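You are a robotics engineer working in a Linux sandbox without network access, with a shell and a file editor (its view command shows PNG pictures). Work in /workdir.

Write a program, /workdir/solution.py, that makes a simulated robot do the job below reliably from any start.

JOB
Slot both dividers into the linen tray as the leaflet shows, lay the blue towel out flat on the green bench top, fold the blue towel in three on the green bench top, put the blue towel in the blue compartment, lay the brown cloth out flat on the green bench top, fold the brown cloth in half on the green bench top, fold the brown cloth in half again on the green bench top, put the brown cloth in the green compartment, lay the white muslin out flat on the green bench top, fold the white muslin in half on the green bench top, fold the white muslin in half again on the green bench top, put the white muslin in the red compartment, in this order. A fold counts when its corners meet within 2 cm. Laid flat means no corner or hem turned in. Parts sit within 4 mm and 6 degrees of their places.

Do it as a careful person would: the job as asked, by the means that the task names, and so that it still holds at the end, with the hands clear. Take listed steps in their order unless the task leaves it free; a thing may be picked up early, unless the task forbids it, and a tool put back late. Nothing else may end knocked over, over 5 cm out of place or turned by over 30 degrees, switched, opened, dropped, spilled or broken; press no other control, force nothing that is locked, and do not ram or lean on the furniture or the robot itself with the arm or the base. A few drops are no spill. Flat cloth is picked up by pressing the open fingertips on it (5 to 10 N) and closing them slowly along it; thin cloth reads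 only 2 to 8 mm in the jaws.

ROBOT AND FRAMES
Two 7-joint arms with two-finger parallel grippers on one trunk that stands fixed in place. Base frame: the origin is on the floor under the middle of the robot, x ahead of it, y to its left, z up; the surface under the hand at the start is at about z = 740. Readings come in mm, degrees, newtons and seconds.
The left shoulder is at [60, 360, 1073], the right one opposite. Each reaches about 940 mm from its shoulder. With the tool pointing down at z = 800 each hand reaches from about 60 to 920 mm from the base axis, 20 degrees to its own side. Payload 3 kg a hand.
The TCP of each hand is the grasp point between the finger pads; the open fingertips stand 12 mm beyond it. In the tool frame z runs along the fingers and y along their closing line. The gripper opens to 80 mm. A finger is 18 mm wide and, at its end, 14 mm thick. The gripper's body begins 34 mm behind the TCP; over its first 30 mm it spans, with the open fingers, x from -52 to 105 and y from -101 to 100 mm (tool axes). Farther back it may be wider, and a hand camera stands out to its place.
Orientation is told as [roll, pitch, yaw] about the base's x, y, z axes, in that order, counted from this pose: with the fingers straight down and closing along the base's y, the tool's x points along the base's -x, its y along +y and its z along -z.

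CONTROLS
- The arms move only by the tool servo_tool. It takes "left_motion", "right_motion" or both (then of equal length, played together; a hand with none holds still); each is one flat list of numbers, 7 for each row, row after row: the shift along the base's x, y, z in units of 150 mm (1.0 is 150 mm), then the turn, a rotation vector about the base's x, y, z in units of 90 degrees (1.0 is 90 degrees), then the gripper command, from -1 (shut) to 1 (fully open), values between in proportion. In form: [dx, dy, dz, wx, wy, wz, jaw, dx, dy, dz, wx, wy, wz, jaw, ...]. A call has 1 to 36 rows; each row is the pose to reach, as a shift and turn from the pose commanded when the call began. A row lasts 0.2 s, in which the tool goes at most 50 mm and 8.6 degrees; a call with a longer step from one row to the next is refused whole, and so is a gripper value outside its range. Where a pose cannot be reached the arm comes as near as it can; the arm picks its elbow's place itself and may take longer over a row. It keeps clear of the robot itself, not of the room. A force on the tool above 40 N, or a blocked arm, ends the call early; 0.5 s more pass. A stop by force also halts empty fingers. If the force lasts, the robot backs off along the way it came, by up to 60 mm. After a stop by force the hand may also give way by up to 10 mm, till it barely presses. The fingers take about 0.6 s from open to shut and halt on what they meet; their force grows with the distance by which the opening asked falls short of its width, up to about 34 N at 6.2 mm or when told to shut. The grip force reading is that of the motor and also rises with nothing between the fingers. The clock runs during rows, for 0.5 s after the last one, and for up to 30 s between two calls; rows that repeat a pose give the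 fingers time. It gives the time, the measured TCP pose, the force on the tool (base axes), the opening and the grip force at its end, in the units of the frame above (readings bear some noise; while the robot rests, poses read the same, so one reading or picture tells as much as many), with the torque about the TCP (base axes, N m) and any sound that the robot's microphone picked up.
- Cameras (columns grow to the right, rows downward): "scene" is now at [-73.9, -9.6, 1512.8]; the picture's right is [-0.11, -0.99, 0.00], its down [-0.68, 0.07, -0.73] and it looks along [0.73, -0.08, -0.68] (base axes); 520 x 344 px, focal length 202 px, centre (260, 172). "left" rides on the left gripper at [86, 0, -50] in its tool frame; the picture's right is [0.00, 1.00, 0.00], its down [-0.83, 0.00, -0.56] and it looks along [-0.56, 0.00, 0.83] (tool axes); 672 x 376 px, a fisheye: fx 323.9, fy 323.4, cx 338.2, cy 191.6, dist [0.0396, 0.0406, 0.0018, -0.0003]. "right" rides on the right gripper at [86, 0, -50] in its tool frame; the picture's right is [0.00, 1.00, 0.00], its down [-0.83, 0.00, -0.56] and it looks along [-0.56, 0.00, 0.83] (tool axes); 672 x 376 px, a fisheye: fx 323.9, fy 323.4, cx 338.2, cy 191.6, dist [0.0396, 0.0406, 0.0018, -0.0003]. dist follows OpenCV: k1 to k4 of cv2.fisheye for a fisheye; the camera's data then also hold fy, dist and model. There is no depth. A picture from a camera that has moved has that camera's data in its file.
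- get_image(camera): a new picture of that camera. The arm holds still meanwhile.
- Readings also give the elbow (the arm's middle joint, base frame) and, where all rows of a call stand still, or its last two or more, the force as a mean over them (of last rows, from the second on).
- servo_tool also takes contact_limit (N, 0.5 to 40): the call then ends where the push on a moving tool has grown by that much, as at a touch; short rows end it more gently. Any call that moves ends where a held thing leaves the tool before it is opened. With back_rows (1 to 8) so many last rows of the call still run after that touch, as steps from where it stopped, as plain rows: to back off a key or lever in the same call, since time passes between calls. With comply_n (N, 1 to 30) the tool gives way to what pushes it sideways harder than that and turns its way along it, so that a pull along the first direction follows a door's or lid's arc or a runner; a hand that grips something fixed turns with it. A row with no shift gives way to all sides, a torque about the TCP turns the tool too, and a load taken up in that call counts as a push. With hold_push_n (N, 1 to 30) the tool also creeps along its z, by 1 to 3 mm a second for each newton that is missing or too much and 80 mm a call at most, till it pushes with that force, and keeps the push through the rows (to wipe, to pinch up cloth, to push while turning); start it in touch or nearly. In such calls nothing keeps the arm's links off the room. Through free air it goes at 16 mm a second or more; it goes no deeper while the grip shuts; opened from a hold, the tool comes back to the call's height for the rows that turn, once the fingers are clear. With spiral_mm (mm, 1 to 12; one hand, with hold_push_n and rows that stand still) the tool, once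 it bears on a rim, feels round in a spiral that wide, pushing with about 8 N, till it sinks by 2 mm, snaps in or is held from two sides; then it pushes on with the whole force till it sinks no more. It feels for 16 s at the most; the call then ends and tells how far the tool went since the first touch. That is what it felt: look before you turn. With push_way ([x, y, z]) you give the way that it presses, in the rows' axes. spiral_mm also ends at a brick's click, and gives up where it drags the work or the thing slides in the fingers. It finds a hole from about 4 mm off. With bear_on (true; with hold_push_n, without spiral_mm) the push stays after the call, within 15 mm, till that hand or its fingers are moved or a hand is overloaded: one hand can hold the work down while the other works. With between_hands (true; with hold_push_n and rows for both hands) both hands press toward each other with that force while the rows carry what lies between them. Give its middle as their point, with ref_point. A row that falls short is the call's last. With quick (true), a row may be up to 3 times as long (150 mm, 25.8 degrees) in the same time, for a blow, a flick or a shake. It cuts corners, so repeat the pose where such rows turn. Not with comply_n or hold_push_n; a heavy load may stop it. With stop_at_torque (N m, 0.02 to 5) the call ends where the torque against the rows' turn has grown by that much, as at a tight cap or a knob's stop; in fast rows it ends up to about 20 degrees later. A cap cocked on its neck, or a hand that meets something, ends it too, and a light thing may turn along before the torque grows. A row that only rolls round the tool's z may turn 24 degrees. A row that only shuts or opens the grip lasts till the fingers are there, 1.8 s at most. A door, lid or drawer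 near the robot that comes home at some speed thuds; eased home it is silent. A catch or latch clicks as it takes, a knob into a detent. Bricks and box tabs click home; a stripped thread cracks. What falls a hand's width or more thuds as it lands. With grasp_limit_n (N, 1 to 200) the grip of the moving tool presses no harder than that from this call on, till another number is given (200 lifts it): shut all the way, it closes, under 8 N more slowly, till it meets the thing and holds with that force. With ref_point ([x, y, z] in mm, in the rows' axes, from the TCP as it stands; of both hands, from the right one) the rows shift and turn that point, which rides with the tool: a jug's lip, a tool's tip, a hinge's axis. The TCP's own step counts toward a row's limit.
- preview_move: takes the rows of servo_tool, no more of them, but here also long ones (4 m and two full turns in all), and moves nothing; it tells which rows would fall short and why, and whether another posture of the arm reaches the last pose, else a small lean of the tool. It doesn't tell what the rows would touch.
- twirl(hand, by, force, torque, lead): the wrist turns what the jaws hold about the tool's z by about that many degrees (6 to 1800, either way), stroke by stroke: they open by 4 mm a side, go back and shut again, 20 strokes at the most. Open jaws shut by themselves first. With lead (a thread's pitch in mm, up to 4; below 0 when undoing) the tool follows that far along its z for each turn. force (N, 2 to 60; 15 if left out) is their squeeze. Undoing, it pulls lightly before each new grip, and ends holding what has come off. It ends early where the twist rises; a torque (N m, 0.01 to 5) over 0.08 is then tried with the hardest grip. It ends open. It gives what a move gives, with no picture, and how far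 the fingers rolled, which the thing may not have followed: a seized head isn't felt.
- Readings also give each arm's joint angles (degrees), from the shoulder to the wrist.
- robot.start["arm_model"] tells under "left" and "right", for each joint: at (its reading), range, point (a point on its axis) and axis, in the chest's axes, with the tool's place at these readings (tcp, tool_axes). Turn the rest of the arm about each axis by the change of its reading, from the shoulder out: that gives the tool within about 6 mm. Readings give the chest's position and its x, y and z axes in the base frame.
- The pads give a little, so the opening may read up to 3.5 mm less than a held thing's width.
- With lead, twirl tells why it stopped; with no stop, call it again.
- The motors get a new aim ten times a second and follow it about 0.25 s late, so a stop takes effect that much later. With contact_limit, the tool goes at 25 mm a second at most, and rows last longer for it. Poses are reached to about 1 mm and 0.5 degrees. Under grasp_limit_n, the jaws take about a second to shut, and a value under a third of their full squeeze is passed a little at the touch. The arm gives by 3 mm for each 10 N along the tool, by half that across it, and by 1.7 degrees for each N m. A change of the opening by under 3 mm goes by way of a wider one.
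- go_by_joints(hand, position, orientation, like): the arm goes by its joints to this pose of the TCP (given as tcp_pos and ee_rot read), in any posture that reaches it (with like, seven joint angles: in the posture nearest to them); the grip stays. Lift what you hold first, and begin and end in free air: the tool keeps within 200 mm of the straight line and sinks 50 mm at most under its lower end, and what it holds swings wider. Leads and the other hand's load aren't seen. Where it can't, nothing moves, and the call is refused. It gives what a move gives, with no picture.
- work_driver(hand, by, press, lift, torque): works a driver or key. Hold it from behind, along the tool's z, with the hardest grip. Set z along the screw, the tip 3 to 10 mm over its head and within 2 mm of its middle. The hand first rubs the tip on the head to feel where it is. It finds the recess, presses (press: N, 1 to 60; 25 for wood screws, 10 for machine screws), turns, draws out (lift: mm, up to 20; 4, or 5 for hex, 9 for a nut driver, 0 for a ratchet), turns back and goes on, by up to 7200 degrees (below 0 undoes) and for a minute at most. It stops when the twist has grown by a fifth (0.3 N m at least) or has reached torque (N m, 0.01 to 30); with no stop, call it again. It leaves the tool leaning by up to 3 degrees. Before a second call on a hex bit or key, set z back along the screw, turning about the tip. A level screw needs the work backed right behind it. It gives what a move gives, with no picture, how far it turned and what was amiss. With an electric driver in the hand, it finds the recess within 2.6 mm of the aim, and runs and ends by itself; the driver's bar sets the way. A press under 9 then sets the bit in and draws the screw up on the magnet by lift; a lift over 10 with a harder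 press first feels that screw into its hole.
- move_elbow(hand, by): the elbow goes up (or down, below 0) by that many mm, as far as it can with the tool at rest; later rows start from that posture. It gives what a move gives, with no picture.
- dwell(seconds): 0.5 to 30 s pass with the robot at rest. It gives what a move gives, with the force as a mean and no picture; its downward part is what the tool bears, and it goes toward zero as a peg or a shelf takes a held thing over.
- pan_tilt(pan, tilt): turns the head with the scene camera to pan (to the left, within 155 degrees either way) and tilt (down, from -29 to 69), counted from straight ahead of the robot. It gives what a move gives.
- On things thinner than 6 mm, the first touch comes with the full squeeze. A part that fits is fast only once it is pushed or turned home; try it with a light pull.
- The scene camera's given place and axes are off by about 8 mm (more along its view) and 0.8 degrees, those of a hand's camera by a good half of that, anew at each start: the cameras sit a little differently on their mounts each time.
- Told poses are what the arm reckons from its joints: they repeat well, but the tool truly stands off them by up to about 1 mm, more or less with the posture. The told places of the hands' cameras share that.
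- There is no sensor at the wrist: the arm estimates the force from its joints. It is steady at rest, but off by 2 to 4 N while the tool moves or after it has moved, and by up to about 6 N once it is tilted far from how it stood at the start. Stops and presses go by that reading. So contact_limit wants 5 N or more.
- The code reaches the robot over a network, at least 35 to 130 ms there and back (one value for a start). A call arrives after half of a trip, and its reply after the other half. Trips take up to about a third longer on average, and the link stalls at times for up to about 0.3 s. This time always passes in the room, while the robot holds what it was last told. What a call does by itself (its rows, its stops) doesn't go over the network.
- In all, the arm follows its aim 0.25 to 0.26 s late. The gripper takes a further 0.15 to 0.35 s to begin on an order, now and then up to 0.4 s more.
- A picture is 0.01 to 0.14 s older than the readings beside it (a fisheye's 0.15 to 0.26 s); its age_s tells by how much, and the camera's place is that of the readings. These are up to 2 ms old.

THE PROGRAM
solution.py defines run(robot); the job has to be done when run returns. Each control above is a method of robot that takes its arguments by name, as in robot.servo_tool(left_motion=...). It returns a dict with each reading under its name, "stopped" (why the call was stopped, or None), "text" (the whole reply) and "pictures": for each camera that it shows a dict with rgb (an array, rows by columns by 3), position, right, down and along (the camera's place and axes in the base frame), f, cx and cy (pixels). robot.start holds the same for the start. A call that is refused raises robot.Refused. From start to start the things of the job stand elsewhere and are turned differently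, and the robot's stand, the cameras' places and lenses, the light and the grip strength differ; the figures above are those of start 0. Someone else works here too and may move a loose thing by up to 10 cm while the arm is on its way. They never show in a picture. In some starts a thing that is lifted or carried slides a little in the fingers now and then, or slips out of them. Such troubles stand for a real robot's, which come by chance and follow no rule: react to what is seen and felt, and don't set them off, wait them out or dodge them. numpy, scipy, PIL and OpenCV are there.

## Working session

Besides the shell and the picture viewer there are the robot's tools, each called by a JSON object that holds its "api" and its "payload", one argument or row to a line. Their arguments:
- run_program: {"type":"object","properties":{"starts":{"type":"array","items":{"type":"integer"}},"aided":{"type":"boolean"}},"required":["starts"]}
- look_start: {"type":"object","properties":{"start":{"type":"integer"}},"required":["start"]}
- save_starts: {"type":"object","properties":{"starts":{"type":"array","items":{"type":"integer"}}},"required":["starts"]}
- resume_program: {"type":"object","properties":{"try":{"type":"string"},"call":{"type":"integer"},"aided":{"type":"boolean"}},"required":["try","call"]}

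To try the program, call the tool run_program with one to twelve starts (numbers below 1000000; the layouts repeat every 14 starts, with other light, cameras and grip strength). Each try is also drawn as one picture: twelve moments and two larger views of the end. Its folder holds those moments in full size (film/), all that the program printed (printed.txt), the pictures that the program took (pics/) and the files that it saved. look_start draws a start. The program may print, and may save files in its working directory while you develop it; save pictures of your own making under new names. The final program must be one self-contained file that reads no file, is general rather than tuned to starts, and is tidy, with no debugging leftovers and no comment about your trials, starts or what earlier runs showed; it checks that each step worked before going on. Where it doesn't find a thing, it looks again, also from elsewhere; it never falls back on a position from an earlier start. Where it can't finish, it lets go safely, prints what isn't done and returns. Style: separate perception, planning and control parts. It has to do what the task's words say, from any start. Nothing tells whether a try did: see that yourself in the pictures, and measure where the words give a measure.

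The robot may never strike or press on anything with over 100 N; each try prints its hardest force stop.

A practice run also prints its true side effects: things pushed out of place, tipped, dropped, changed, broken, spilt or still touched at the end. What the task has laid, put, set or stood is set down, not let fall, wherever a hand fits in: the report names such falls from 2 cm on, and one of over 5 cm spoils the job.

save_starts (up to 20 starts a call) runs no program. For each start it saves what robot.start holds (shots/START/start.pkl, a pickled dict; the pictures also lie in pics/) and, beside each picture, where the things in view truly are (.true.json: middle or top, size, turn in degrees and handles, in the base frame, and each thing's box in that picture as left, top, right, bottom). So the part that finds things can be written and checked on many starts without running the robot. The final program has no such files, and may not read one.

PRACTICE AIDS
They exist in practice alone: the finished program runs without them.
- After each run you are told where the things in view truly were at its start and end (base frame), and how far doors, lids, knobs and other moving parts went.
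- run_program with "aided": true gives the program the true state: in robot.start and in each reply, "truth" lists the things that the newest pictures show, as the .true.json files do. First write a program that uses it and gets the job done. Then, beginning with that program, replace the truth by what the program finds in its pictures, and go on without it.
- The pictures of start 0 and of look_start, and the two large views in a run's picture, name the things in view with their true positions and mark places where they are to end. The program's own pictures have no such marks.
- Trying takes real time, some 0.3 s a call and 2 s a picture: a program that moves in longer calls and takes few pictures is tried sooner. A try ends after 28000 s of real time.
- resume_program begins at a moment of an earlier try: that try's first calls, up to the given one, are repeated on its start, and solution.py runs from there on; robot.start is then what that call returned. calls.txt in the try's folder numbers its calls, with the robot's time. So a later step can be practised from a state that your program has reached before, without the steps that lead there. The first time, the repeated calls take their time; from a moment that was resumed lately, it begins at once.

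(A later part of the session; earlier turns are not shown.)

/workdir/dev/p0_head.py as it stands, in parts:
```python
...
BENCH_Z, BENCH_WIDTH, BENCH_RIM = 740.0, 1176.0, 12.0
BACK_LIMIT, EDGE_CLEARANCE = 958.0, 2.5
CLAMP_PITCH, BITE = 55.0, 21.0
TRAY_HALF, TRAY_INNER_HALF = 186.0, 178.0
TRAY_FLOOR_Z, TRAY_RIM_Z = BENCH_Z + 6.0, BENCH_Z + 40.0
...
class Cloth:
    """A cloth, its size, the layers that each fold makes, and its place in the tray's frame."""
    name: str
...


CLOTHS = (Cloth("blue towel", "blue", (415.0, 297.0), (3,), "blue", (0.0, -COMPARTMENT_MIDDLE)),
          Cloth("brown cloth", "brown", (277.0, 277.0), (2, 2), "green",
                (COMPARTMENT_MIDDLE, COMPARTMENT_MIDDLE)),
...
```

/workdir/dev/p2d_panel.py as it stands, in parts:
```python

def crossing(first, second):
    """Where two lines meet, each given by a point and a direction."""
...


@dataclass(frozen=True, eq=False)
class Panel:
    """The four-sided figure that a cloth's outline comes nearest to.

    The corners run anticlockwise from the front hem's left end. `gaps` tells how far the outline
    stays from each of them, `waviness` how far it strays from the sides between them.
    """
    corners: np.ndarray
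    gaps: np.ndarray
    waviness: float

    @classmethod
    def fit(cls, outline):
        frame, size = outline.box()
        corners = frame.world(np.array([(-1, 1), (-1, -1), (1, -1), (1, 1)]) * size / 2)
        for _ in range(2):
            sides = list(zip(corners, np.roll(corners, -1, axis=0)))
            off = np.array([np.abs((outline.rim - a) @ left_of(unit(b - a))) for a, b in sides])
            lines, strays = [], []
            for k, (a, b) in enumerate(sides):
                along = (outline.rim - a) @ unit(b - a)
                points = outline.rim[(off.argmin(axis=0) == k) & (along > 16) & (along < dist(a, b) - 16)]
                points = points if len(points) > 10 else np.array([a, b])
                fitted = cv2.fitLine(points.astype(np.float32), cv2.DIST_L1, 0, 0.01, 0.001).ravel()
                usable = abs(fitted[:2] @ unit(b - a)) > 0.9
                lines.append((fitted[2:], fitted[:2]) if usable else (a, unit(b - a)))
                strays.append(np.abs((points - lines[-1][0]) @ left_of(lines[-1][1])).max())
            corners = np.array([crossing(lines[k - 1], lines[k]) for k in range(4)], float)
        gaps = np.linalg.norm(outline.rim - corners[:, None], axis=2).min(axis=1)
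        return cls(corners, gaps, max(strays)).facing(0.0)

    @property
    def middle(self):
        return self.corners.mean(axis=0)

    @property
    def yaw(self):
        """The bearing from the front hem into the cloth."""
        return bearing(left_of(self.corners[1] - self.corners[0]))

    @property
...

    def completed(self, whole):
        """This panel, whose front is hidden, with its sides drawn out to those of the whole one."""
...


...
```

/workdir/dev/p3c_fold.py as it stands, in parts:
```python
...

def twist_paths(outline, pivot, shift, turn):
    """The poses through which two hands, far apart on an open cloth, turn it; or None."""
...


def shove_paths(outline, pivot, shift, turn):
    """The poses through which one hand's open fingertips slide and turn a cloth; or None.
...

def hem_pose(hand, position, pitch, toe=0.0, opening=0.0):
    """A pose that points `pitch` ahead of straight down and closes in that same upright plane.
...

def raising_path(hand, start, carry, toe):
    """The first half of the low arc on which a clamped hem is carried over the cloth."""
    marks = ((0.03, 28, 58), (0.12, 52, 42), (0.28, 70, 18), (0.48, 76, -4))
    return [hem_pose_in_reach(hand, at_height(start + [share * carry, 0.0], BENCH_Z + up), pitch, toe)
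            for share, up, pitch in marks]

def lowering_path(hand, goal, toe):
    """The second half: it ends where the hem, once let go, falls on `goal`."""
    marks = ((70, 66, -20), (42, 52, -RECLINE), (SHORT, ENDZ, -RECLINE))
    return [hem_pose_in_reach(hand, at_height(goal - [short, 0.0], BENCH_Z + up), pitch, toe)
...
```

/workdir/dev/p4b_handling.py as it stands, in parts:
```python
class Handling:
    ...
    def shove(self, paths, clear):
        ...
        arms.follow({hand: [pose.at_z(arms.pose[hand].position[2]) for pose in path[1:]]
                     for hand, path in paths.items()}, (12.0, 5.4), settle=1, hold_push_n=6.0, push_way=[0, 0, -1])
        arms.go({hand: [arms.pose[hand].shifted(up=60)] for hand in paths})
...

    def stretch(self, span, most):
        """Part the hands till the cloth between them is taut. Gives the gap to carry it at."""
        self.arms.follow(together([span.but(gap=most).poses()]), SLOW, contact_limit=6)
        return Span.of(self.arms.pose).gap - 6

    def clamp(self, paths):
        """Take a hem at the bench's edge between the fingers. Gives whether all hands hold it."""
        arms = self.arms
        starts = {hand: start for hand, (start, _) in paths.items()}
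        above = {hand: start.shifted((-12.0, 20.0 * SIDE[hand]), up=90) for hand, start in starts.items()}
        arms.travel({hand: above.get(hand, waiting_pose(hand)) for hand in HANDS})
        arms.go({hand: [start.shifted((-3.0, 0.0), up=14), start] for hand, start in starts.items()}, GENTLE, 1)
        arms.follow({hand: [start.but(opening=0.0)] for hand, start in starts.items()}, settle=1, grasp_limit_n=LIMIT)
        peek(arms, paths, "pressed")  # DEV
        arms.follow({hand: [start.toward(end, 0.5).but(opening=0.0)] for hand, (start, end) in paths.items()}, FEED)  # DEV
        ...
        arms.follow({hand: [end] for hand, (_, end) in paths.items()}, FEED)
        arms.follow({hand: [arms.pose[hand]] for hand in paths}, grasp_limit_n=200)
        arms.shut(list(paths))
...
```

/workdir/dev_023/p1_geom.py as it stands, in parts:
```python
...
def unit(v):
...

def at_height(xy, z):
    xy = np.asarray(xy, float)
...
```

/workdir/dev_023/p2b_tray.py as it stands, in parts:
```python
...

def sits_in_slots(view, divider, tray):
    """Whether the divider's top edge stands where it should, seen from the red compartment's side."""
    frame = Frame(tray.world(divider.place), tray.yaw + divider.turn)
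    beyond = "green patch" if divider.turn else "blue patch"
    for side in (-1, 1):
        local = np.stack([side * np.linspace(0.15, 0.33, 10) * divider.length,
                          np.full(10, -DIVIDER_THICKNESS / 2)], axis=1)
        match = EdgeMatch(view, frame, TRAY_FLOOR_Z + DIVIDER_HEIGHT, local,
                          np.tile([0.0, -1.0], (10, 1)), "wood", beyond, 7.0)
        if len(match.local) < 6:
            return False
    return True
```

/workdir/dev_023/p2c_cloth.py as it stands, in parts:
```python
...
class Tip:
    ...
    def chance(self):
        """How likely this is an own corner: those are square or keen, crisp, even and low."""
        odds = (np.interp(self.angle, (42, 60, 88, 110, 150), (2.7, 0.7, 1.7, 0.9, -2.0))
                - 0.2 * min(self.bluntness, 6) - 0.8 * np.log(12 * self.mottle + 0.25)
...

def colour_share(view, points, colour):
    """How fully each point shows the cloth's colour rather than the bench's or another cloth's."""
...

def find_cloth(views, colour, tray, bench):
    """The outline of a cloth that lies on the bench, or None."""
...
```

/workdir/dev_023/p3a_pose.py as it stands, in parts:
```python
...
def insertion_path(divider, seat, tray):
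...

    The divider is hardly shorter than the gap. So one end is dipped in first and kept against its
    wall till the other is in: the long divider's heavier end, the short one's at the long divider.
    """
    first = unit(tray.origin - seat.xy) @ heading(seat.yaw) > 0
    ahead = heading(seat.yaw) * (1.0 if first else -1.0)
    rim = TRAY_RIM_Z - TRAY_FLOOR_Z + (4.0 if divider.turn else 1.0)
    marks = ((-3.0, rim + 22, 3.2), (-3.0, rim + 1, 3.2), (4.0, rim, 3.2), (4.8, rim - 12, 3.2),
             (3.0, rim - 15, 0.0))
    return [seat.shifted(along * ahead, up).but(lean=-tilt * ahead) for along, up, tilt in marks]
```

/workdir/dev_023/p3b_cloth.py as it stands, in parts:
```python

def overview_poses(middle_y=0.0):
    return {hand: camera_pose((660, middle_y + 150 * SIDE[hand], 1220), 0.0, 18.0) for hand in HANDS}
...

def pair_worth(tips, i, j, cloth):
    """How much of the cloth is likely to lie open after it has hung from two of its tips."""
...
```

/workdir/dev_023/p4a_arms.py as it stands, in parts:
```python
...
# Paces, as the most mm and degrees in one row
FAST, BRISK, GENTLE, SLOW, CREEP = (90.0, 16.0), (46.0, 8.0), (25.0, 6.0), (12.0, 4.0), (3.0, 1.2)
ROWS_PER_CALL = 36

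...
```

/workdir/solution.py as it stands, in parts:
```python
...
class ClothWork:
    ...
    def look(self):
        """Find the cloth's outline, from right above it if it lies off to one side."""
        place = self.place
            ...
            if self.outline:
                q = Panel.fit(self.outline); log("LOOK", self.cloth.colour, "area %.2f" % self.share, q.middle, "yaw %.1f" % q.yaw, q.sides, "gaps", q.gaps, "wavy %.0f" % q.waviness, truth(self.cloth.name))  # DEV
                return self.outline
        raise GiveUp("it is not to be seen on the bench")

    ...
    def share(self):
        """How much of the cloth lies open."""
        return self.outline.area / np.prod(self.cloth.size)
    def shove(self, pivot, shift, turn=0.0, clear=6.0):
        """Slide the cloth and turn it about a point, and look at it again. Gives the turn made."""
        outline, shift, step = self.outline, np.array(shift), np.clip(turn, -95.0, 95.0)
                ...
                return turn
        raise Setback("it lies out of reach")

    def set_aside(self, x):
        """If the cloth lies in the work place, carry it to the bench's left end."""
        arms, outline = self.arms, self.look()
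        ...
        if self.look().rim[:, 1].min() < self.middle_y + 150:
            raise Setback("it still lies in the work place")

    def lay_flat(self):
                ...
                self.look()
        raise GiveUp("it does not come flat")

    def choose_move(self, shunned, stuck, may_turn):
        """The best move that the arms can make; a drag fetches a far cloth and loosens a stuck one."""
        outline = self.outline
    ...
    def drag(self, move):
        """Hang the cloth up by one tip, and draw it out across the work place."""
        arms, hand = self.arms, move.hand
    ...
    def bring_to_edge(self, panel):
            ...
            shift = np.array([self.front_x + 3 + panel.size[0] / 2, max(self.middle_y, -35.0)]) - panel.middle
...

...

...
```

View /workdir/v/m.png

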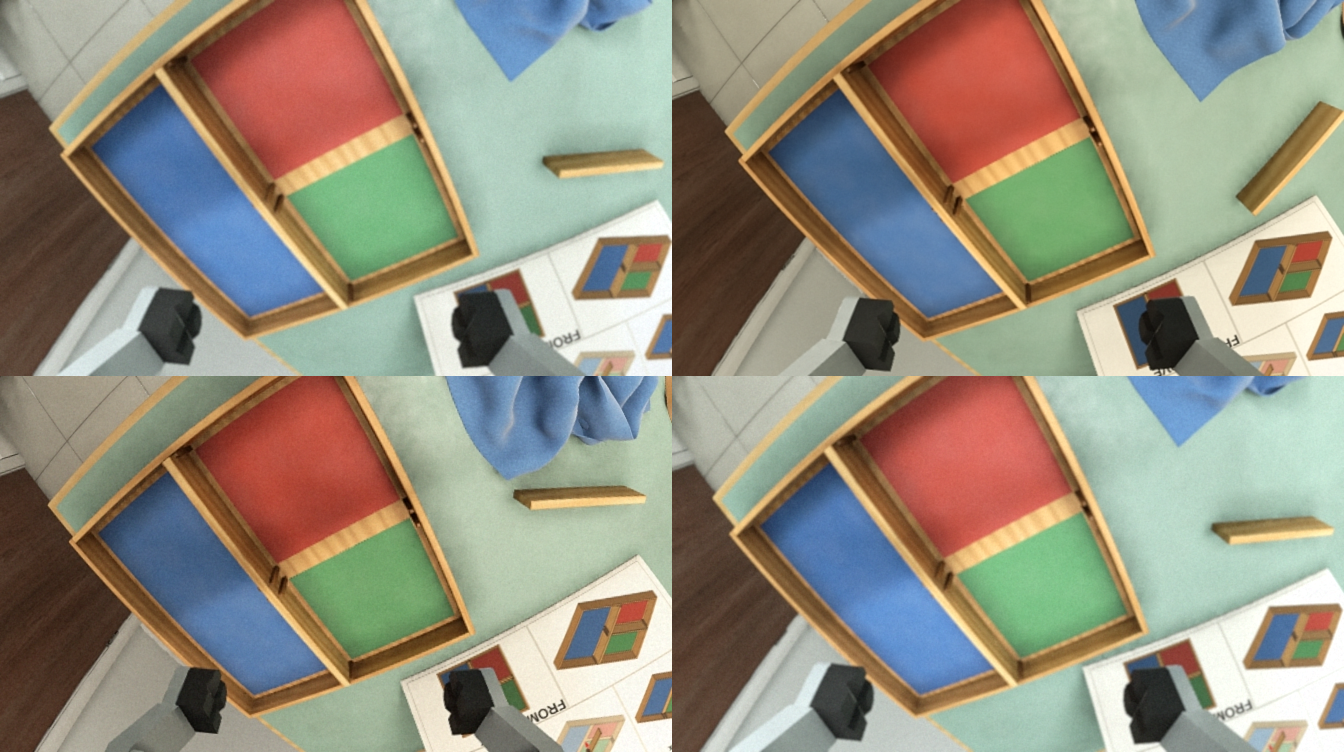

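```bash
cd /workdir/dev; rm -rf ../dev_029; cp -r ../dev ../dev_029; python3 - <<'E'
import re
def sub(f,a,b):
    s=open(f).read(); assert s.count(a)==1,(f,a,s.count(a)); open(f,'w').write(s.replace(a,b))
def cut(f,a,b,new):
    s=open(f).read(); i=s.index(a); j=s.index(b,i) if b else len(s); open(f,'w').write(s[:i]+new+s[j:])
# head
sub('p0_head.py','''BACK_LIMIT, EDGE_CLEARANCE = 958.0, 2.5
CLAMP_PITCH, BITE = 55.0, 21.0
''','''BACK_LIMIT = 960.0
''')
sub('p0_head.py','''    """A cloth, its size, the layers that each fold makes, and its place in the tray's frame."""''','''    """A cloth and its place in the tray's frame. Each fold takes its front so far over its depth."""''')
sub('p0_head.py','(415.0, 297.0), (3,)','(415.0, 297.0), (0.655, 1.0)')
s=open('p0_head.py').read().replace('(277.0, 277.0), (2, 2)','(277.0, 277.0), (1.0, 1.0)'); open('p0_head.py','w').write(s)
# dividers
cut('p2b_tray.py','def sits_in_slots',None,'''def sits_in_slots(view, divider, tray):
    """Whether the divider's top stands where it should, seen from the red compartment's side.

    Both of its halves must hide the floor patch behind them, and no more of it than they should.
    """
    frame = Frame(tray.world(divider.place), tray.yaw + divider.turn)
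    along = np.outer((-1, 1), np.linspace(0.15, 0.33, 12) * divider.length)

    def patch_seen(across):
        local = np.stack([along, np.full_like(along, across)], axis=-1)
        rgb, shown = view.sample(at_height(frame.world(local), TRAY_FLOOR_Z + DIVIDER_HEIGHT))
        return np.mean(shown & (view.mismatch(rgb, "green patch" if divider.turn else "blue patch") < 0.25), axis=1)

    return patch_seen(0.0).max() < 0.3 and patch_seen(-DIVIDER_THICKNESS - 1).min() > 0.5
''')
cut('p3a_pose.py','    The divider is hardly shorter','def overview_poses','''    The divider is hardly shorter than the gap. So one end is dipped in first and kept against its
    wall till the other is in: the long divider's heavier end, the short one's at the long divider.
    On the way down it weaves a little, so that an end which meets a rib drops into the slot.
    """
    first = unit(tray.origin - seat.xy) @ heading(seat.yaw) > 0
    ahead = heading(seat.yaw) * (1.0 if first else -1.0)
    rim = TRAY_RIM_Z - TRAY_FLOOR_Z + (4.0 if divider.turn else 1.0)
    marks = [(-3.0, 0.0, rim + 22, 3.2)]
    marks += [(np.interp(up, (-6, -1, 2), (4.5, 4.0, -3.0)), 2.0 * (-1) ** k, rim + up, 3.2)
              for k, up in enumerate(np.arange(13.0, -14.0, -2.0))]
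    marks += [(3.0, 0.0, rim - 16, 0.0)]
    return [seat.shifted(along * ahead + across * left_of(ahead), up).but(lean=-tilt * ahead)
            for along, across, up, tilt in marks]


''')
# perception
cut('p2c_cloth.py','        odds = (np.interp(self.angle','def colour_share','''        return logistic(np.interp(self.angle, (42, 60, 88, 110, 150), (5.0, 3.2, 2.5, 0.7, -1.2))
                        - 0.4 * min(self.bluntness, 6) - 0.8 * np.log(12 * self.mottle + 0.25)
                        - 0.55 * np.log1p(self.parallax))


''')
sub('p1_geom.py','def at_height','''def logistic(odds):
    return float(1 / (1 + np.exp(-odds)))


def at_height''')
cut('p2c_cloth.py','def find_cloth',None,'''def sight_limit(colour):
    """How near a cloth can be seen, in the bench's frame: a brown one is lost on the wooden rim."""
    return 2.0 if colour == "brown" else 4.0 - BENCH_RIM


def find_cloth(views, colour, tray, bench):
    """The outline of a cloth that lies on the bench, or None."""
    grid = Grid(500, 1000, -500, 560, 2.0)
    on_bench = bench.local(grid.xy)
    allowed = ((on_bench[..., 0] > sight_limit(colour)) & (on_bench[..., 1] < -2)
               & (np.abs(tray.local(grid.xy)).max(axis=-1) > TRAY_HALF + 4)
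               & ((grid.xy[..., 0] < BACK_LIMIT + 10) | (on_bench[..., 1] > -300)))
    return Outline.find(views, colour, grid, allowed)
''')
sub('p2d_panel.py','''        """The bearing from the front hem into the cloth."""
        return bearing(left_of(self.corners[1] - self.corners[0]))''','''        """The bearing from the front hem's middle to the back hem's."""
        return bearing(self.corners[2:].mean(axis=0) - self.corners[:2].mean(axis=0))''')
cut('p2d_panel.py','    def completed',None,'''    def completed(self, depth):
        """This panel, whose front is hidden, with its sides drawn out to that depth."""
        front = [back + depth * unit(front - back) for front, back in zip(self.corners, self.corners[[3, 2]])]
        return replace(self, corners=np.vstack([front, self.corners[2:]]))


def find_back_corners(views, colour, expected, width):
    """The left and the right end of a cloth's far edge, seen while its front is held up; or None."""
    grid = Grid(expected[0] - 65, expected[0] + 45, expected[1] - width / 2 - 45, expected[1] + width / 2 + 45, 2.0)
    outline = Outline.find(views, colour, grid, True)
    if outline is None:
        return None
    rim = outline.rim
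    back = rim[(rim[:, 0] > outline.middle[0]) & (np.abs(rim[:, 1] - outline.middle[1]) < width / 2 - 22)]
    if len(back) < 10 or back[:, 0].max() > expected[0] + 41:
        return None
    origin, direction = sturdy_line(back)
    frame = Frame(origin, wrap(bearing(left_of(direction)), 180.0))
    behind, aside = frame.local(rim).T
    ends = [aside[(np.abs(behind + 26) < 12) & (side * aside > width / 2 - 30)] for side in (1, -1)]
    if min(map(len, ends)) < 5 or abs(np.median(ends[0]) - np.median(ends[1]) - width) > 25:
        return None
    return frame.world([(0.0, np.median(end)) for end in ends])
''')
sub('p2d_panel.py','''                fitted = cv2.fitLine(points.astype(np.float32), cv2.DIST_L1, 0, 0.01, 0.001).ravel()
                usable = abs(fitted[:2] @ unit(b - a)) > 0.9
                lines.append((fitted[2:], fitted[:2]) if usable else (a, unit(b - a)))
''','''                line = sturdy_line(points)
                lines.append(line if abs(line[1] @ unit(b - a)) > 0.9 else (a, unit(b - a)))
''')
sub('p2d_panel.py','def crossing','''def sturdy_line(points):
    """A point and the direction of the line that most of the points keep to."""
    fitted = cv2.fitLine(points.astype(np.float32), cv2.DIST_L1, 0, 0.01, 0.001).ravel().astype(float)
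    return fitted[2:], fitted[:2]


def crossing''')
# planning: moves
cut('p3b_cloth.py','def pair_worth',None,'''@dataclass(frozen=True, eq=False)
class Shove:
    """A shift of a cloth, and a turn about its middle."""
    shift: np.ndarray
    turn: float

    @classmethod
    def offering(cls, pair, outline, middle_y, fairly_open):
        """The shove that brings two tips level before the hands; for an open cloth, to its front."""
        ends = np.array([tip.xy for tip in pair]) - outline.middle
        across = left_of(ends[1] - ends[0])
        turn = wrap(-bearing(-across * np.sign(across @ ends[0])), 360.0 if fairly_open else 180.0)
        turn = turn if 12 < abs(turn) < 140 else 0.0 if abs(turn) <= 12 else wrap(turn, 180.0)
        turned = Frame(np.zeros(2), turn)
        reach, front = turned.world(ends)[:, 0], turned.world(outline.rim - outline.middle)[:, 0].min()
        x = max(np.clip(715.0, 585 - reach.min(), 872 - reach.max()), (480 if fairly_open else 535) - front)
        return cls(np.array([x, middle_y]) - outline.middle, turn)

    @property
    def is_slight(self):
        return abs(self.turn) < 20 and np.linalg.norm(self.shift) < 25


def hem_chance(outline, tips, i, j, cloth):
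    """How likely two tips are the ends of one hem.

    A rim that runs straight between them for a hem's length speaks for it. It speaks against it
    if they are too far apart, or if a likely corner lies between them on both sides.
    """
    chances, first, last = [tip.chance for tip in tips], tips[i], tips[j]
    between = min(max(chances[i + 1:j], default=0), max(chances[:i] + chances[j + 1:], default=0))
    off = np.abs(np.roll(outline.rim - first.xy, -first.index, axis=0) @ left_of(unit(last.xy - first.xy)))
    stray = min(part.max() for part in np.split(off, [last.index - first.index]))
    apart = dist(first.xy, last.xy)
    misfit = min(abs(apart + 6 - side) for side in cloth.size)
    return logistic(np.log(chances[i] * chances[j]) + 1.8 * outline.area / np.prod(cloth.size) - 0.1
                    + 1.5 * np.exp(-(misfit / 14) ** 2 - (stray / 22) ** 2) - 0.25 * np.log1p(stray / 15)
                    - 2.8 * between - 0.16 * max(apart - cloth.size[0], 0.0))


def spreading_moves(outline, tips, cloth, tried, middle_y):
    """(Worth, move) for opening a cloth further, best first.

    `tried` lists where tips lie that have been taken in vain, singly or as a pair.
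    """
    def freshness(chosen):
        return np.prod([0.25 if all(any(dist(tip.xy, xy) < 45 for tip in chosen) for xy in places) else 1.0
                        for places in tried])

    fairly_open = outline.area > 0.62 * np.prod(cloth.size)
    moves = [((0.05 + 0.1 * tip.chance) * freshness([tip]), Drag.plan(tip)) for tip in tips]
    for i, j in itertools.combinations(range(len(tips)), 2):
        pair = tips[i], tips[j]
        worth = (hem_chance(outline, tips, i, j, cloth) + 0.06 * (pair[0].chance + pair[1].chance)) * freshness(pair)
        grip, shove = HemGrip.plan(pair, outline.middle), Shove.offering(pair, outline, middle_y, fairly_open)
        if grip:
            moves.append((worth * 0.96 ** grip.awkwardness * (0.93 if grip.side > 0 else 1.0), grip))
        if dist(pair[0].xy, pair[1].xy) > 160 and not shove.is_slight:
            moves.append((worth * (0.76 - abs(shove.turn) / 2000), shove))
    return sorted((move for move in moves if move[1] is not None), key=lambda move: -move[0])


def level_span(xy, height, gap):
    """A span along y whose fingers close across it, with the cameras on the outer sides."""
    return Span(at_height(xy, BENCH_Z + height), 90.0, gap, np.array([-90.0, 90.0]))


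def levelling_path(pinches, middle_y):
    """From the pinches to a level span just above the bench; gives the steps and that span."""
    start = Span.of(pinches)
    level = level_span(np.clip(start.middle[:2], (590, middle_y - 25), (770, middle_y + 60)), 48,
                       max(start.gap - 12, 135.0))
    clear = {hand: pose.shifted(up=25).but(opening=0.0) for hand, pose in pinches.items()}
    raised = start.at(*start.middle[:2], 48)
    return [clear] + [raised.toward(level, share).poses() for share in np.linspace(0.2, 1, 5)], level


def laying_path(ends, way, drop, run_up):
    """From where a cloth hangs free, brush its lower hem on the bench, and draw it out to `ends`."""
    marks = [(drop + run_up + 15, drop + 35)]
    marks += [((drop + run_up) * share, (drop - 12) * share ** 0.9) for share in np.linspace(1, 0, 7)]
    return [{hand: reaching(hand, end.shifted(-behind * way)
                            .at_z(max(BENCH_Z + FINGERTIP + height, end.position[2])))
             for hand, end in ends.items()} for behind, height in marks]
''')
cut('p3c_fold.py','def twist_paths','def shove_paths','''def paired_paths(outline, pivot, frames, ahead=0.0):
    """The poses in which two hands, far apart on an open cloth, take it through frames; or None."""
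    start = 90.0 - frames[-1].yaw / 2
    for radius, nearer in sorted(itertools.product((150, 135, 120, 105, 90, 75), (0, 20, 40, 60)),
                                 key=lambda option: option[1] - option[0]):
        spots = {hand: outline.middle + [ahead - nearer, 0.0] + SIDE[hand] * radius * heading(start)
                 for hand in HANDS}
        paths = {hand: [Pose(at_height(frame.world(spot - pivot), BENCH_Z + FINGERTIP),
                             start + frame.yaw - 90.0 - 90.0 * SIDE[hand], opening=24.0) for frame in frames]
                 for hand, spot in spots.items()}
        if (outline.grid.at(outline.depth, list(spots.values())).min() > 24
                and all(in_reach(hand, pose, 2.0) and pose.xy[0] > 552 for hand in HANDS for pose in paths[hand])):
            return paths
    return None


def twist_paths(outline, pivot, shift, turn):
    return paired_paths(outline, pivot, slide_frames(outline, pivot, shift, turn))


def ironing_paths(outline, shift):
    """Two hands' poses for sliding a cloth's front over the bench's edge, and back to `shift`.

    What is tucked under falls open there, and the edge smooths it as it comes back.
    """
    frames = [Frame(outline.middle + [x, 0.0], 0.0) for x in (0.0, -70.0)] + [Frame(outline.middle + shift, 0.0)]
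    return paired_paths(outline, outline.middle, frames, np.ptp(outline.rim[:, 0]) / 6)


def smoothing_path(corner, middle):
    """A hand and its poses for stroking a raised corner down with the shut fingers; or None."""
    hand, outward = "left" if corner[1] > middle[1] else "right", unit(corner - middle)
    end = best_pinch(pinch_options(hand, corner - 14 * outward, bearing(outward), 0.0, play=90), 0.0)
    return end and (hand, end.shifted(-42 * outward), end)


''')
cut('p3c_fold.py','def hem_pose(','def hem_pose(','''# Taking a hem at the bench's edge: the hand's pitch, how far in the upper fingertip bears, and
# how far the lower one keeps from the edge
CLAMP_PITCH, BITE, EDGE_CLEARANCE = 55.0, 21.0, 2.5


''')
sub('p3c_fold.py','((70, 66, -20), (42, 52, -RECLINE), (SHORT, ENDZ, -RECLINE))','((70, 66, -20), (42, 52, -28), (28, 40, -28))')
sub('p3c_fold.py','''def raising_path(hand, start, carry, toe):
    """The first half of the low arc on which a clamped hem is carried over the cloth."""
    marks = ((0.03, 28, 58), (0.12, 52, 42), (0.28, 70, 18), (0.48, 76, -4))''','''def raising_path(hand, start, share, depth, toe):
    """The first half of the low arc on which a clamped hem is carried over that share of the depth.

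    It ends where the camera sees the cloth's far edge.
    """
    marks = ((0.03, 28, 58), (0.12, 52, 42), (0.28, 70, 18), (0.48, 76, -4) if share == 1 else (0.6, 78, 14))''')
sub('p3c_fold.py','''at_height(start + [share * carry, 0.0], BENCH_Z + up), pitch, toe)
            for share, up, pitch in marks]''','''at_height(start + [done * share * depth, 0.0], BENCH_Z + up), pitch, toe)
            for done, up, pitch in marks]''')
# handling
cut('p4b_handling.py','    def stretch(','    def clamp(','''    def stretch(self, span, most):
        """Part the hands till the cloth between them is taut. Gives the gap to carry it at."""
        self.arms.follow(together([span.but(gap=most).poses()]), SLOW, contact_limit=6)
        return Span.of(self.arms.pose).gap - 6

    def smooth(self, hand, start, end):
        """Stroke along just above the cloth, and press on it at the stroke's end."""
        arms = self.arms
        self.hover({hand: start})
        arms.go({hand: [start.shifted(up=5)]}, GENTLE)
        self.press({hand: end}, 7.0)
        arms.go({hand: [arms.pose[hand].shifted(up=60)]})

''')
cut('p4b_handling.py','''        arms.follow({hand: [start.but(opening=0.0)] for''','''        arms.follow({hand: [arms.pose[hand]] for hand in paths}, grasp''','''        arms.follow({hand: [start.but(opening=0.0)] for hand, start in starts.items()}, settle=1, grasp_limit_n=10)
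        arms.follow({hand: [end] for hand, (_, end) in paths.items()}, FEED)
''')
sub('p4a_arms.py','''FAST, BRISK, GENTLE, SLOW, CREEP = (90.0, 16.0), (46.0, 8.0), (25.0, 6.0), (12.0, 4.0), (3.0, 1.2)
''','''FAST, BRISK, STEADY, GENTLE = (90.0, 16.0), (46.0, 8.0), (35.0, 8.0), (24.0, 8.0)
SLOW, CREEP, FEED = (12.0, 5.4), (3.0, 1.2), (1.4, 1.0)
''')
sub('p4b_handling.py','(12.0, 5.4), settle','SLOW, settle')
E
cat > p5b_cloth.py <<'E'


class ClothOnBench:
    """A cloth on the bench top: how it was last seen, and the ways to move it about as it lies."""

    def __init__(self, place, cloth):
        self.place, self.cloth = place, cloth
        self.arms, self.hands = place.arms, Handling(place.arms)
        self.middle_y = float(np.clip(place.tray.origin[1] + TRAY_HALF + 310, -70, 0))
        self.edge_x = edge_x(place.bench, self.middle_y)
        self.sight_x = self.edge_x + BENCH_RIM + sight_limit(cloth.colour) + 4
        self.outline = None

    @property
    def share(self):
        """How much of the cloth lies open."""
        return self.outline.area / np.prod(self.cloth.size)

    @property
    def at_edge(self):
        """Whether some of the cloth may hang over the bench's edge."""
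        return np.sum(self.outline.rim[:, 0] < self.sight_x) > 20

    def look(self):
        """Find the cloth's outline, from right above it if it lies off to one side."""
        place = self.place
        for aside in (0, 200, -150):
            y = self.middle_y + aside
            for _ in range(2):
                views = place.eyes.views_from(overview_poses(y))
                self.outline = find_cloth(list(views.values()), self.cloth.colour, place.tray, place.bench)
                if self.outline is None or abs(self.outline.middle[1] - y) < 200:
                    break
                y = float(np.clip(self.outline.middle[1], -200, 250))
            if self.outline:
                q = Panel.fit(self.outline); log("LOOK", self.cloth.colour, "area %.2f" % self.share, q.middle, "yaw %.1f" % q.yaw, q.sides, "gaps", q.gaps, "wavy %.0f" % q.waviness, truth(self.cloth.name))  # DEV
                return self.outline
        raise GiveUp("it is not to be seen on the bench")

    def shove(self, pivot, shift, turn=0.0):
        """Slide the cloth and turn it about a point, and look at it again. Gives the turn made."""
        outline, shift, step = self.outline, np.array(shift), np.clip(turn, -95.0, 95.0)
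        plans = [(twist_paths, shift, step)] if abs(turn) >= 20 and self.share > 0.55 else []
        plans += [(shove_paths, shift, turn * (1.04 if abs(turn) > 20 else 1.0)), (shove_paths, shift, 0.0),
                  (shove_paths, np.array([-50.0, 0.0]), 0.0)]
        for plan, shift, turn in plans:
            paths = plan(outline, pivot, shift, turn)
            if paths:
                log("shove", shift, round(turn), {h: p[0].xy for h, p in paths.items()})  # DEV
                self.hands.shove(paths, 6.0 if self.share > 0.8 else 12.0)
                self.look()
                return turn
        raise Setback("it lies out of reach")

    def set_aside(self, x):
        """If the cloth lies in the work place, carry it to the bench's left end."""
        arms, outline = self.arms, self.look()
        if outline.rim[:, 1].min() > self.middle_y + 190:
            return
        spots = (outline.foothold(np.zeros(2)), outline.foothold(np.array([-0.7, 0.7])))
        pinch = best_pinch([o for xy in spots for o in pinch_options("left", xy, 0.0, 60.0, play=90)], 0.0)
        if pinch is None:
            raise GiveUp("it lies out of reach")
        self.hands.pinch({"left": pinch}, outline.middle, 14.0)
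        goal = np.array([x, self.place.bench.origin[1] - 120])
        marks = ((pinch.xy, 260), (goal - [40, 0], 260), (goal, 45))
        arms.go({"left": [arms.pose["left"].shifted(up=60)]
                 + [reaching("left", Pose(at_height(xy, BENCH_Z + up), opening=0.0)) for xy, up in marks]})
        self.hands.release(["left"], 60.0)
        if self.look().rim[:, 1].min() < self.middle_y + 150:
            raise Setback("it still lies in the work place")


class Spreading:
    """Lays a cloth out flat.

    The hands take the two tips that are most likely the ends of a hem, hang the cloth up by them
    and lay it down again. That is repeated till its outline is the whole rectangle.
    """
    MOST_MOVES = 45

    def __init__(self, item):
        self.item, self.cloth, self.arms, self.hands = item, item.cloth, item.arms, item.hands
        self.tried, self.shares = [], []
        self.shoves = self.ironings = self.strokes = self.lays = 0

    def run(self):
        """Gives the flat cloth's panel."""
        self.item.look()
        for _ in range(self.MOST_MOVES):
            panel = Panel.fit(self.item.outline)
            if self.is_whole(panel) and panel.gaps.max() < min(13.0 + 1.2 * self.lays, 20.0) - 2 * (self.strokes == 0):
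                log("FLAT", self.lays, truth(self.cloth.name))  # DEV
                return panel
            try:
                self.improve(panel)
            except Setback as setback:
                log("SETBACK", setback)  # DEV
                self.arms.let_go()
                self.item.look()
        raise GiveUp("it does not come flat")

    def is_whole(self, panel):
        """Whether the outline is as large as the cloth; the test eases a little as creases add up."""
        ease, lack = min(self.lays, 8), self.cloth.size - panel.lengthwise(0.0).size
        return self.item.share > 0.945 - ease / 500 and lack.max() < 12 + ease and panel.waviness < 15 + ease

    def improve(self, panel):
        item = self.item
        if item.at_edge and self.ironings < 2:
            return self.draw_in()
        if self.is_whole(panel) and self.strokes < 2:
            self.strokes += 1
            stroke = smoothing_path(panel.corners[np.argmax(panel.gaps)], panel.middle)
            if stroke:
                log("ACT stroke", panel.corners[np.argmax(panel.gaps)])  # DEV
                self.hands.smooth(*stroke)
                return item.look()
        move = self.choose_move()
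        if isinstance(move, Shove):
            return self.shove(move)
        taken = [move.tip] if isinstance(move, Drag) else move.tips.values()
        self.tried.append([tip.xy for tip in taken])
        self.shares = [] if isinstance(move, Drag) else self.shares + [item.share]
        self.shoves = 0
        self.drag(move) if isinstance(move, Drag) else self.spread(move)
        self.ironings = self.strokes = 0
        return item.look()

    def choose_move(self):
        """The best move that the arms can make; a drag fetches a far cloth and loosens a stuck one."""
        item, outline = self.item, self.item.outline
        tips = [tip for tip in outline.tips() if tip.angle < 145 and tip.xy[0] > item.sight_x + 1]
        moves = spreading_moves(outline, tips, self.cloth, self.tried, item.middle_y)
        stuck = len(self.shares) >= 3 and max(self.shares[-2:]) < 0.6
        if item.share < 0.6 and (stuck or dist(outline.middle, (700, item.middle_y)) > 230):
            moves.sort(key=lambda move: not isinstance(move[1], Drag))
        log("tips", [(t.xy.astype(int).tolist(), round(t.angle), round(100 * t.chance), label(self.cloth, t)) for t in tips])  # DEV
        for worth, move in moves:
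            if isinstance(move, HemGrip):
                over = {hand: pose.shifted(up=120) for hand, pose in move.pinches.items()}
                steps, _ = levelling_path(move.pinches, item.middle_y)
                if not self.arms.can_follow(together([over, move.pinches] + steps[1::2])):
                    continue
            if self.shoves < 2 or not isinstance(move, Shove):
                log("ACT", round(worth, 2), ("turn", round(move.turn), move.shift) if isinstance(move, Shove) else ("drag", label(self.cloth, move.tip)) if isinstance(move, Drag) else ("pair", [label(self.cloth, t) for t in move.tips.values()], move.side))  # DEV
                return move
        return Shove(np.array([715.0, item.middle_y]) - outline.middle, 60.0)

    def shove(self, move):
        item, before = self.item, self.item.outline
        self.shoves += 1
        turn = item.shove(before.middle, move.shift, move.turn)
        after = Frame(item.outline.middle, turn)
        self.tried = [after.world(np.array(places) - before.middle) for places in self.tried]
        meant_to_overhang = after.world(before.rim - before.middle)[:, 0].min() < item.sight_x and move.turn == 0
        self.ironings = 2 if meant_to_overhang else 1

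    def draw_in(self):
        """Bring the cloth's front back from the bench's edge; an open cloth is ironed over it first."""
        item, outline = self.item, self.item.outline
        far = outline.rim[:, 0].max()
        depth = min(side for side in self.cloth.size if side > min(far - item.edge_x - 12, self.cloth.size[0] - 1))
        shift = np.array([min(max(item.edge_x + 45 + depth - far, 40.0), BACK_LIMIT - far), 0.0])
        paths = ironing_paths(outline, shift) if self.ironings == 0 and item.share > 0.7 else None
        self.ironings += 1
        self.tried = [np.array(places) + shift for places in self.tried]
        if paths:
            log("ACT iron", shift, {h: p[0].xy for h, p in paths.items()})  # DEV
            self.hands.shove(paths, 6.0)
            item.look()
        elif shift[0] > 8:
            item.shove(outline.middle, shift)

    def spread(self, grip):
        """Pinch two tips and pull them taut; if that may be a hem, hang the cloth up by it."""
        arms, item, length = self.arms, self.item, self.cloth.size[0]
        self.hands.pinch(grip.pinches, item.outline.middle)
        steps, span = levelling_path(dict(arms.pose), item.middle_y)
        arms.go(together(steps), settle=1)
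        diagonal = np.hypot(*self.cloth.size)
        span = span.but(gap=self.hands.stretch(span, diagonal - 40))
        log("taut", round(span.gap), [arms.width(h) for h in HANDS], truth(self.cloth.name))  # DEV
        if span.gap > (length + diagonal) / 2 - 55:
            arms.go(together([span.at(*span.middle[:2], 24).poses()]), GENTLE)
        else:
            self.hang_and_lay(span, grip.side)
        self.tried = [[arms.pose[hand].xy + [0.0, 15 * SIDE[hand]] for hand in HANDS]]
        self.hands.release(HANDS, 40.0)

    def hang_and_lay(self, span, side):
        """Lay the cloth with the same face up: drawn away over the bench's edge, or toward the robot.

        In the second way a hem ends at the edge, so that it can be ironed.
        """
        arms, item, (length, width) = self.arms, self.item, self.cloth.size
        hem = min((length, width), key=lambda side: abs(span.gap + 42 - side))
        by_hem = abs(span.gap + 42 - hem) < 24
        drop = (length + width - hem if by_hem else width) - 45
        if side > 0:
            end = min(item.edge_x + drop + (55 if by_hem else 100), 885.0)
            run_up = end - drop - (item.edge_x - 25)
        else:
            end, run_up = item.edge_x + (7 if by_hem else 60), 20.0
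        log("lay", by_hem, side, round(end))  # DEV
        ends = level_span((end, item.middle_y), 30, span.gap).upright()
        start, *lay = laying_path(ends, np.array([side, 0.0]), drop, run_up)
        high = span.at(680, item.middle_y, max(drop + 65, length - 30))
        arms.go(together([span.toward(high, 0.5).poses(), high.poses(), start]), settle=3)
        arms.go(together(lay), STEADY)
        self.lays += 1

    def drag(self, move):
        """Hang the cloth up by one tip, and draw it out across the work place."""
        arms, item, hand = self.arms, self.item, move.hand
        self.hands.pinch({hand: move.pinch}, item.outline.middle)
        drop, way = np.hypot(*self.cloth.size) - 55, np.array([0.0, SIDE[hand]])
        end = np.array([700.0, item.middle_y - 20]) + way * (drop / 2 - 10)
        yaw = jaw_yaw(hand, end, 0.0, arms.pose[hand].yaw)
        lay = together(laying_path({hand: Pose(at_height(end, BENCH_Z + 30), yaw, opening=0.0)}, way, drop, -10.0))
        raised = reaching(hand, arms.pose[hand].but(lean=(0.0, 0.0)).at_z(BENCH_Z + 0.7 * drop))
        arms.go({hand: [arms.pose[hand].shifted(up=45), raised, lay[hand][0]]}, settle=2)
        arms.go({hand: lay[hand][1:]}, STEADY)
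        self.tried = []
        self.hands.release([hand], 40.0, 15 * way)


class Folding:
    """Folds a flat cloth and puts it in its compartment.

    A pinch would crease it. So its front is brought to the bench's edge and taken there.
    """
    PULL = 60.0

    def __init__(self, item, panel):
        self.item, self.cloth, self.arms, self.hands = item, item.cloth, item.arms, item.hands
        self.place, self.panel, self.layers = item.place, panel, 1

    def see_panel(self, turned=0.0):
        """Take the panel from the newest outline. A hidden front is where the depth puts it."""
        seen = Panel.fit(self.item.outline).facing(self.panel.yaw + turned)
        hidden = seen.corners[:, 0].min() < self.item.sight_x
        self.panel = seen.completed(self.panel.size[0]) if hidden else seen

    def bring_to_edge(self):
        """Slide and turn the cloth till its front lies along the bench's edge."""
        item = self.item
        for _ in range(7):
            panel = self.panel
            turn, off = wrap(self.place.bench.yaw - panel.yaw), panel.corners[:2, 0] - item.edge_x
            shift = np.array([item.edge_x + 3 + panel.size[0] / 2, max(item.middle_y, -35.0)]) - panel.middle
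            log("edge", off, "turn %.1f" % turn, shift)  # DEV
            if off.min() > -10 and off.max() < 18 and abs(turn) < 4 and abs(shift[1]) < 45:
                return
            if abs(turn) > 20:
                shift[0] = max(shift[0], 690 - panel.middle[0])
            self.see_panel(item.shove(panel.middle, shift, turn))
        raise Setback("its hem does not come to the bench's edge")

    def clamp(self, hands, inset, toe=0.0):
        """Take the front between the fingers, `inset` from its ends. A long cloth is taken by its end."""
        self.panel = self.panel.lengthwise(0.0) if np.ptp(self.panel.size) > 60 else self.panel.facing(0.0)
        for _ in range(3):
            self.bring_to_edge()
            left, right = self.panel.corners[:2]
            along = inset * unit(right - left)
            spots = {"left": left + along, "right": right - along}
            if self.hands.clamp({hand: clamp_path(hand, self.place.bench, spots[hand], BENCH_Z + 2 * self.layers, toe)
                                 for hand in hands}):
                scene(self.place, self.cloth.name, "clamped")  # DEV
                return
            self.item.look()
            self.see_panel()
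        raise Setback("the fingers missed its hem")

    def fold(self, share):
        """Carry the front over that share of the cloth's depth, and see that the fold is neat."""
        arms = self.arms
        inset, toe = (17.0, 0.0) if self.panel.size.min() > 200 else (14.0, 14.0)
        self.clamp(HANDS, inset, toe)
        depth, width = self.panel.size
        hem = {hand: arms.pose[hand].xy - [self.PULL, 0.0] for hand in HANDS}
        arms.go({hand: [hem_pose(hand, at_height(xy, BENCH_Z + 8), CLAMP_PITCH + 10, toe)]
                 for hand, xy in hem.items()}, SLOW)
        arms.go({hand: raising_path(hand, xy, share, depth, toe) for hand, xy in hem.items()}, GENTLE, 1)
        front, across = (hem["left"] + hem["right"]) / 2 + [FINGERTIP - BITE, 0.0], hem["left"] - hem["right"]
        expected = front + depth * heading(self.panel.yaw)
        back = find_back_corners([self.place.eyes.view(hand) for hand in HANDS], self.cloth.colour, expected, width)
        log("back", expected, None if back is None else back.round(1).tolist(), truth(self.cloth.name))  # DEV
        back = expected + np.outer((0.5, -0.5), across) if back is None else back
        goal = front + share * (back.mean(axis=0) - front)
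        half = np.linalg.norm(across) / 2 * unit(back[0] - back[1])
        arms.go({hand: lowering_path(hand, goal + SIDE[hand] * half, toe) for hand in HANDS}, (20.0, 8.0))
        peek(arms, HANDS, "over")  # DEV
        self.hands.release(HANDS, 44.0)
        self.panel, self.layers = Panel.fit(self.item.look()).facing(self.panel.yaw), 2 * self.layers
        errors = self.panel.sides - [width, depth * (1 - share / 2)] * 2
        log("FOLDED", share, "off", errors, foldgap(self.cloth))  # DEV
        if np.abs(errors).max() > 30 or self.panel.gaps.max() > 30:
            raise Setback("the fold is not neat")

    def stow(self):
        """Hang the folded cloth up by its front, and lay it in its compartment."""
        place, arms = self.place, self.arms
        self.clamp(["right"], self.panel.size.min() / 2)
        lift, carry, lay = stowing_paths(arms.pose["right"].xy, self.panel.size[0], place.tray, self.cloth)
        arms.go({"right": lift}, GENTLE)
        arms.go({"right": carry}, STEADY, settle=3)
        scene(self.place, self.cloth.name, "hanging")  # DEV
        arms.go({"right": lay}, GENTLE)
        peek(arms, ["right"], "laid")  # DEV
        self.hands.release(["right"], 22.0, (-3.0, 0.0))
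        place.look_at_tray(pose_above(place.tray.world((0, self.cloth.place[1] * 0.6)), 300, DIVIDERS[0]))
        log("STOWED", truth(self.cloth.name), place.tray.world(self.cloth.place), foldgap(self.cloth))  # DEV


def put_away(place, cloth):
    """Lay one cloth out flat, fold it and put it in its compartment."""
    def try_once():
        folding = Folding(item, Spreading(item).run())
        for share in cloth.folds:
            folding.fold(share)
        folding.stow()

    item = ClothOnBench(place, cloth)
    persist(try_once, 4, place.arms.let_go)
E
sed -i '/^LIMIT=10/c\PEEK=False' e_dev.py
cat > e_j.py <<'E'
def heap_to_tray(p,cloth):
    w=ClothOnBench(p,cloth); a=p.arms; o=w.look(); h='right'
    g=best_pinch(pinch_options(h,o.middle,0,60,play=90),0); w.hands.pinch({h:g},o.middle,14); t=p.tray.world(cloth.place)
    a.go({h:[a.pose[h].shifted(up=60)]+[reaching(h,Pose(at_height(xy,z),opening=0.)) for xy,z in ((g.xy,1100),(t-[40,0],1100),(t,820))]}); w.hands.release([h],60)
def attempt(f,*a):
    try: f(*a); return True
    except (GiveUp,Setback) as e: log('GIVEUP',e)
    except Exception: log('BUG',traceback.format_exc())
class TimeUp(BaseException): pass
def cap(limit):
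    look=ClothOnBench.look
    def capped(self):
        if _S['t']>limit: raise TimeUp()
        return look(self)
    ClothOnBench.look=capped
def main(robot):
    n=layout(robot); log('LAYOUT',n); cap(CAP)
    p=Workplace(robot); p.survey(); p.arms.travel({'left':waiting_pose('left')})
    for d in DIVIDERS: attempt(DividerWork(p,d).run)
    try:
        if n%3==0 or n==1: attempt(ClothOnBench(p,CLOTHS[1]).set_aside,885.); order=CLOTHS
        else: attempt(heap_to_tray,p,CLOTHS[0]); order=CLOTHS[1:]
        if n%3==2: attempt(ClothOnBench(p,CLOTHS[1]).set_aside,885.); order=order[::-1]
        for c in order:
            if not attempt(put_away,p,c): break
    except TimeUp: log('TIMEUP')
CAP=500
E
./build.sh e_dev.py e_j.py; python3 -m pyflakes ../solution.py 2>/dev/null | head; ls ../sim; sed -n 1,60p ../sim/fake.py
```

```text
2004 ../solution.py
fake.py
t0.py
t1.py
t2.py
t3.py
world.py
"""Stand-in robot round world.py, and a loader for the program's parts."""
import sys,time,pickle,os; sys.path.insert(0,'/workdir/sim')
from world import *
import cv2
from PIL import Image
BENCH=np.array([140.,175,155])
def tinted(t,level): return np.array([(BENCH[0]+4)/(BENCH[1]+4)*np.exp(t[0]),1,(BENCH[2]+4)/(BENCH[1]+4)*np.exp(t[1])])*(level+4)-4
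COL={'blue':tinted((-.17,.41),115),'brown':tinted((.43,-.33),100),'white':tinted((.17,.04),195)}
CAMAX=np.array([[0,1,0],[-.83,0,-.56],[-.56,0,.83]]).T; CAMAX=CAMAX/np.linalg.norm(CAMAX,axis=0)
class Refused(Exception): pass
class Fake:
    Refused=Refused
    def __init__(s,w,name,colour):
        s.w,s.name,s.colour=w,name,colour; s.H=('left','right'); s.film=[]; s.rng=np.random.default_rng(0)
        s.cmd={h:(w.d.mocap_pos[i]*1e3,DOWN.copy(),80.) for i,h in enumerate(s.H)}; s.start=s.read(None); s.record=False
    def force(s,h):
        d=s.w.d; e=[i for i in range(s.w.m.neq) if s.w.m.eq_type[i]==mujoco.mjtEq.mjEQ_WELD][s.H.index(h)]
        r=np.flatnonzero((d.efc_type==0)&(d.efc_id==e)); return d.efc_force[r[:3]].copy()
    def truth(s):
        w=s.w; V=w.V; im=np.zeros((500,500),np.uint8); c=V[:,:2].mean(0)
        for t in w.tri: cv2.fillConvexPoly(im,((V[t,:2]-c+250)*16).astype(np.int32),1,8,4)
        return [dict(name=s.name,own_corners=V[w.corner].round().tolist(),centre=V.mean(0).round().tolist(),top_z=round(V[:,2].max()),lies_open=round(im.sum()/1e6/np.prod(w.size)-.012,2))]
    def read(s,stopped):
        d=s.w.d; r=dict(t=d.time,stopped=stopped,text='',truth=s.truth())
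        for i,h in enumerate(s.H):
            b=d.body(h); r[h+'_tcp_pos']=(b.xpos*1e3).round(1); r[h+'_ee_rot']=R.from_matrix(b.xmat.reshape(3,3)@DOWN).as_euler('xyz',degrees=True)
            r[h+'_grip_width']=round(max(0,float(d.joint(h+'1').qpos[0]+d.joint(h+'-1').qpos[0])*1e3),1); r[h+'_ft_force']=s.force(h); r[h+'_finger_force']=34. if s.cmd[h][2]<1 else 0.
        return r
    def preview_move(s,**k): return dict(text='')
    def servo_tool(s,quick=False,contact_limit=None,hold_push_n=None,push_way=None,**k):
        w=s.w; d=w.d; rows={h:np.reshape(k[h+'_motion'],(-1,7)) for h in s.H if h+'_motion' in k}; n=len(next(iter(rows.values())))
        base={h:(d.body(h).xpos*1e3 if np.linalg.norm(s.force(h))<2 else s.cmd[h][0].copy(),s.cmd[h][1]) for h in rows}; creep={h:0. for h in rows}; last={h:np.zeros(6) for h in rows}; F0={h:s.force(h) for h in rows}
        dt=.012; stopped=None; free=lambda: max(max(abs(d.ctrl[2*s.H.index(h)]*2e3-max(s.cmd[h][2],0)-(-6 if s.cmd[h][2]<=0 else 0)) for h in rows),0)
        def tick():
            for i,h in enumerate(s.H):
                p,A,op=s.cmd[h]; a=dt/.08; d.mocap_pos[i]+=a*(p/1e3-d.mocap_pos[i])
                q=R.from_quat(d.mocap_quat[i],scalar_first=True); d.mocap_quat[i]=(R.from_rotvec(a*(R.from_matrix(A)*q.inv()).as_rotvec())*q).as_quat(scalar_first=True)
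                d.ctrl[2*i:2*i+2]+=np.clip((op if op>0 else -6)/2e3-d.ctrl[2*i],-.06*dt,.06*dt)
            d.xfrc_applied[:]=0
            for h in s.H:
                b=d.body(h); op=d.joint(h+'1').qpos[0]*1e3
                if b.xpos[2]<.765 and s.cmd[h][2]<1 and op>5:
                    L=(w.V-b.xpos*1e3)@b.xmat.reshape(3,3); ids=w.m.flex_vertbodyid[(abs(L[:,0])<32)&(abs(L[:,1])<op-3)&(w.V[:,2]<748)]
                    d.xfrc_applied[ids,2]=w.m.body_mass[ids]*60
            s.carry(dt); w.step(dt)
            if s.record and int(d.time/.4)!=int((d.time-dt)/.4): s.snap()
        for j in range(n+1):
            goal={h:rows[h][min(j,n-1)] for h in rows}; step=max(np.linalg.norm(goal[h][:3]-last[h][:3])*150 for h in rows); turn=max((R.from_rotvec(goal[h][3:6]*np.pi/2)*R.from_rotvec(last[h][3:6]*np.pi/2).inv()).magnitude()*57.3 for h in rows)
            if step>50.1*(3 if quick else 1) or turn>8.61*(3 if quick else 1): raise Refused(f'row {j} too long {step} {turn}')
            T=.45 if j==n else max(.2,step/25 if contact_limit else 0); t=0
            if quick and min(d.body(h).xpos[2] for h in rows)>.85 and all(s.cmd[h][2]>20 for h in s.H) and abs(d.qvel[w.dof]).max()<.02: T=dt; 
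            while t<T or (step<.01 and turn<.01 and t<1.8 and free()>.5) or (hold_push_n and j==n and t<4 and any(s.force(h)[2]<hold_push_n*.8 for h in rows)):
                t+=dt; f=min(t/T,1)
                for h in rows:
                    v=last[h]+f*(goal[h][:6]-last[h])
                    if hold_push_n: creep[h]+=np.clip(2*(hold_push_n-s.force(h)[2]),-16,16)*dt
                    s.cmd[h]=(base[h][0]+v[:3]*150-[0,0,creep[h]],R.from_rotvec(v[3:6]*np.pi/2).as_matrix()@base[h][1],(goal[h][6]+1)*40)
                if T==dt:
                    for h in rows:
                        i=s.H.index(h); q=R.from_matrix(s.cmd[h][1]).as_quat(scalar_first=True); d.mocap_pos[i]=s.cmd[h][0]/1e3; d.mocap_quat[i]=q; a=w.m.jnt_qposadr[w.m.body(h).jntadr[0]]; d.qpos[a:a+3]=d.mocap_pos[i]; d.qpos[a+3:a+7]=qTraceback (most recent call last):
  File "<stdin>", line 30, in <module>
  File "<stdin>", line 5, in cut
ValueError: substring not found
```

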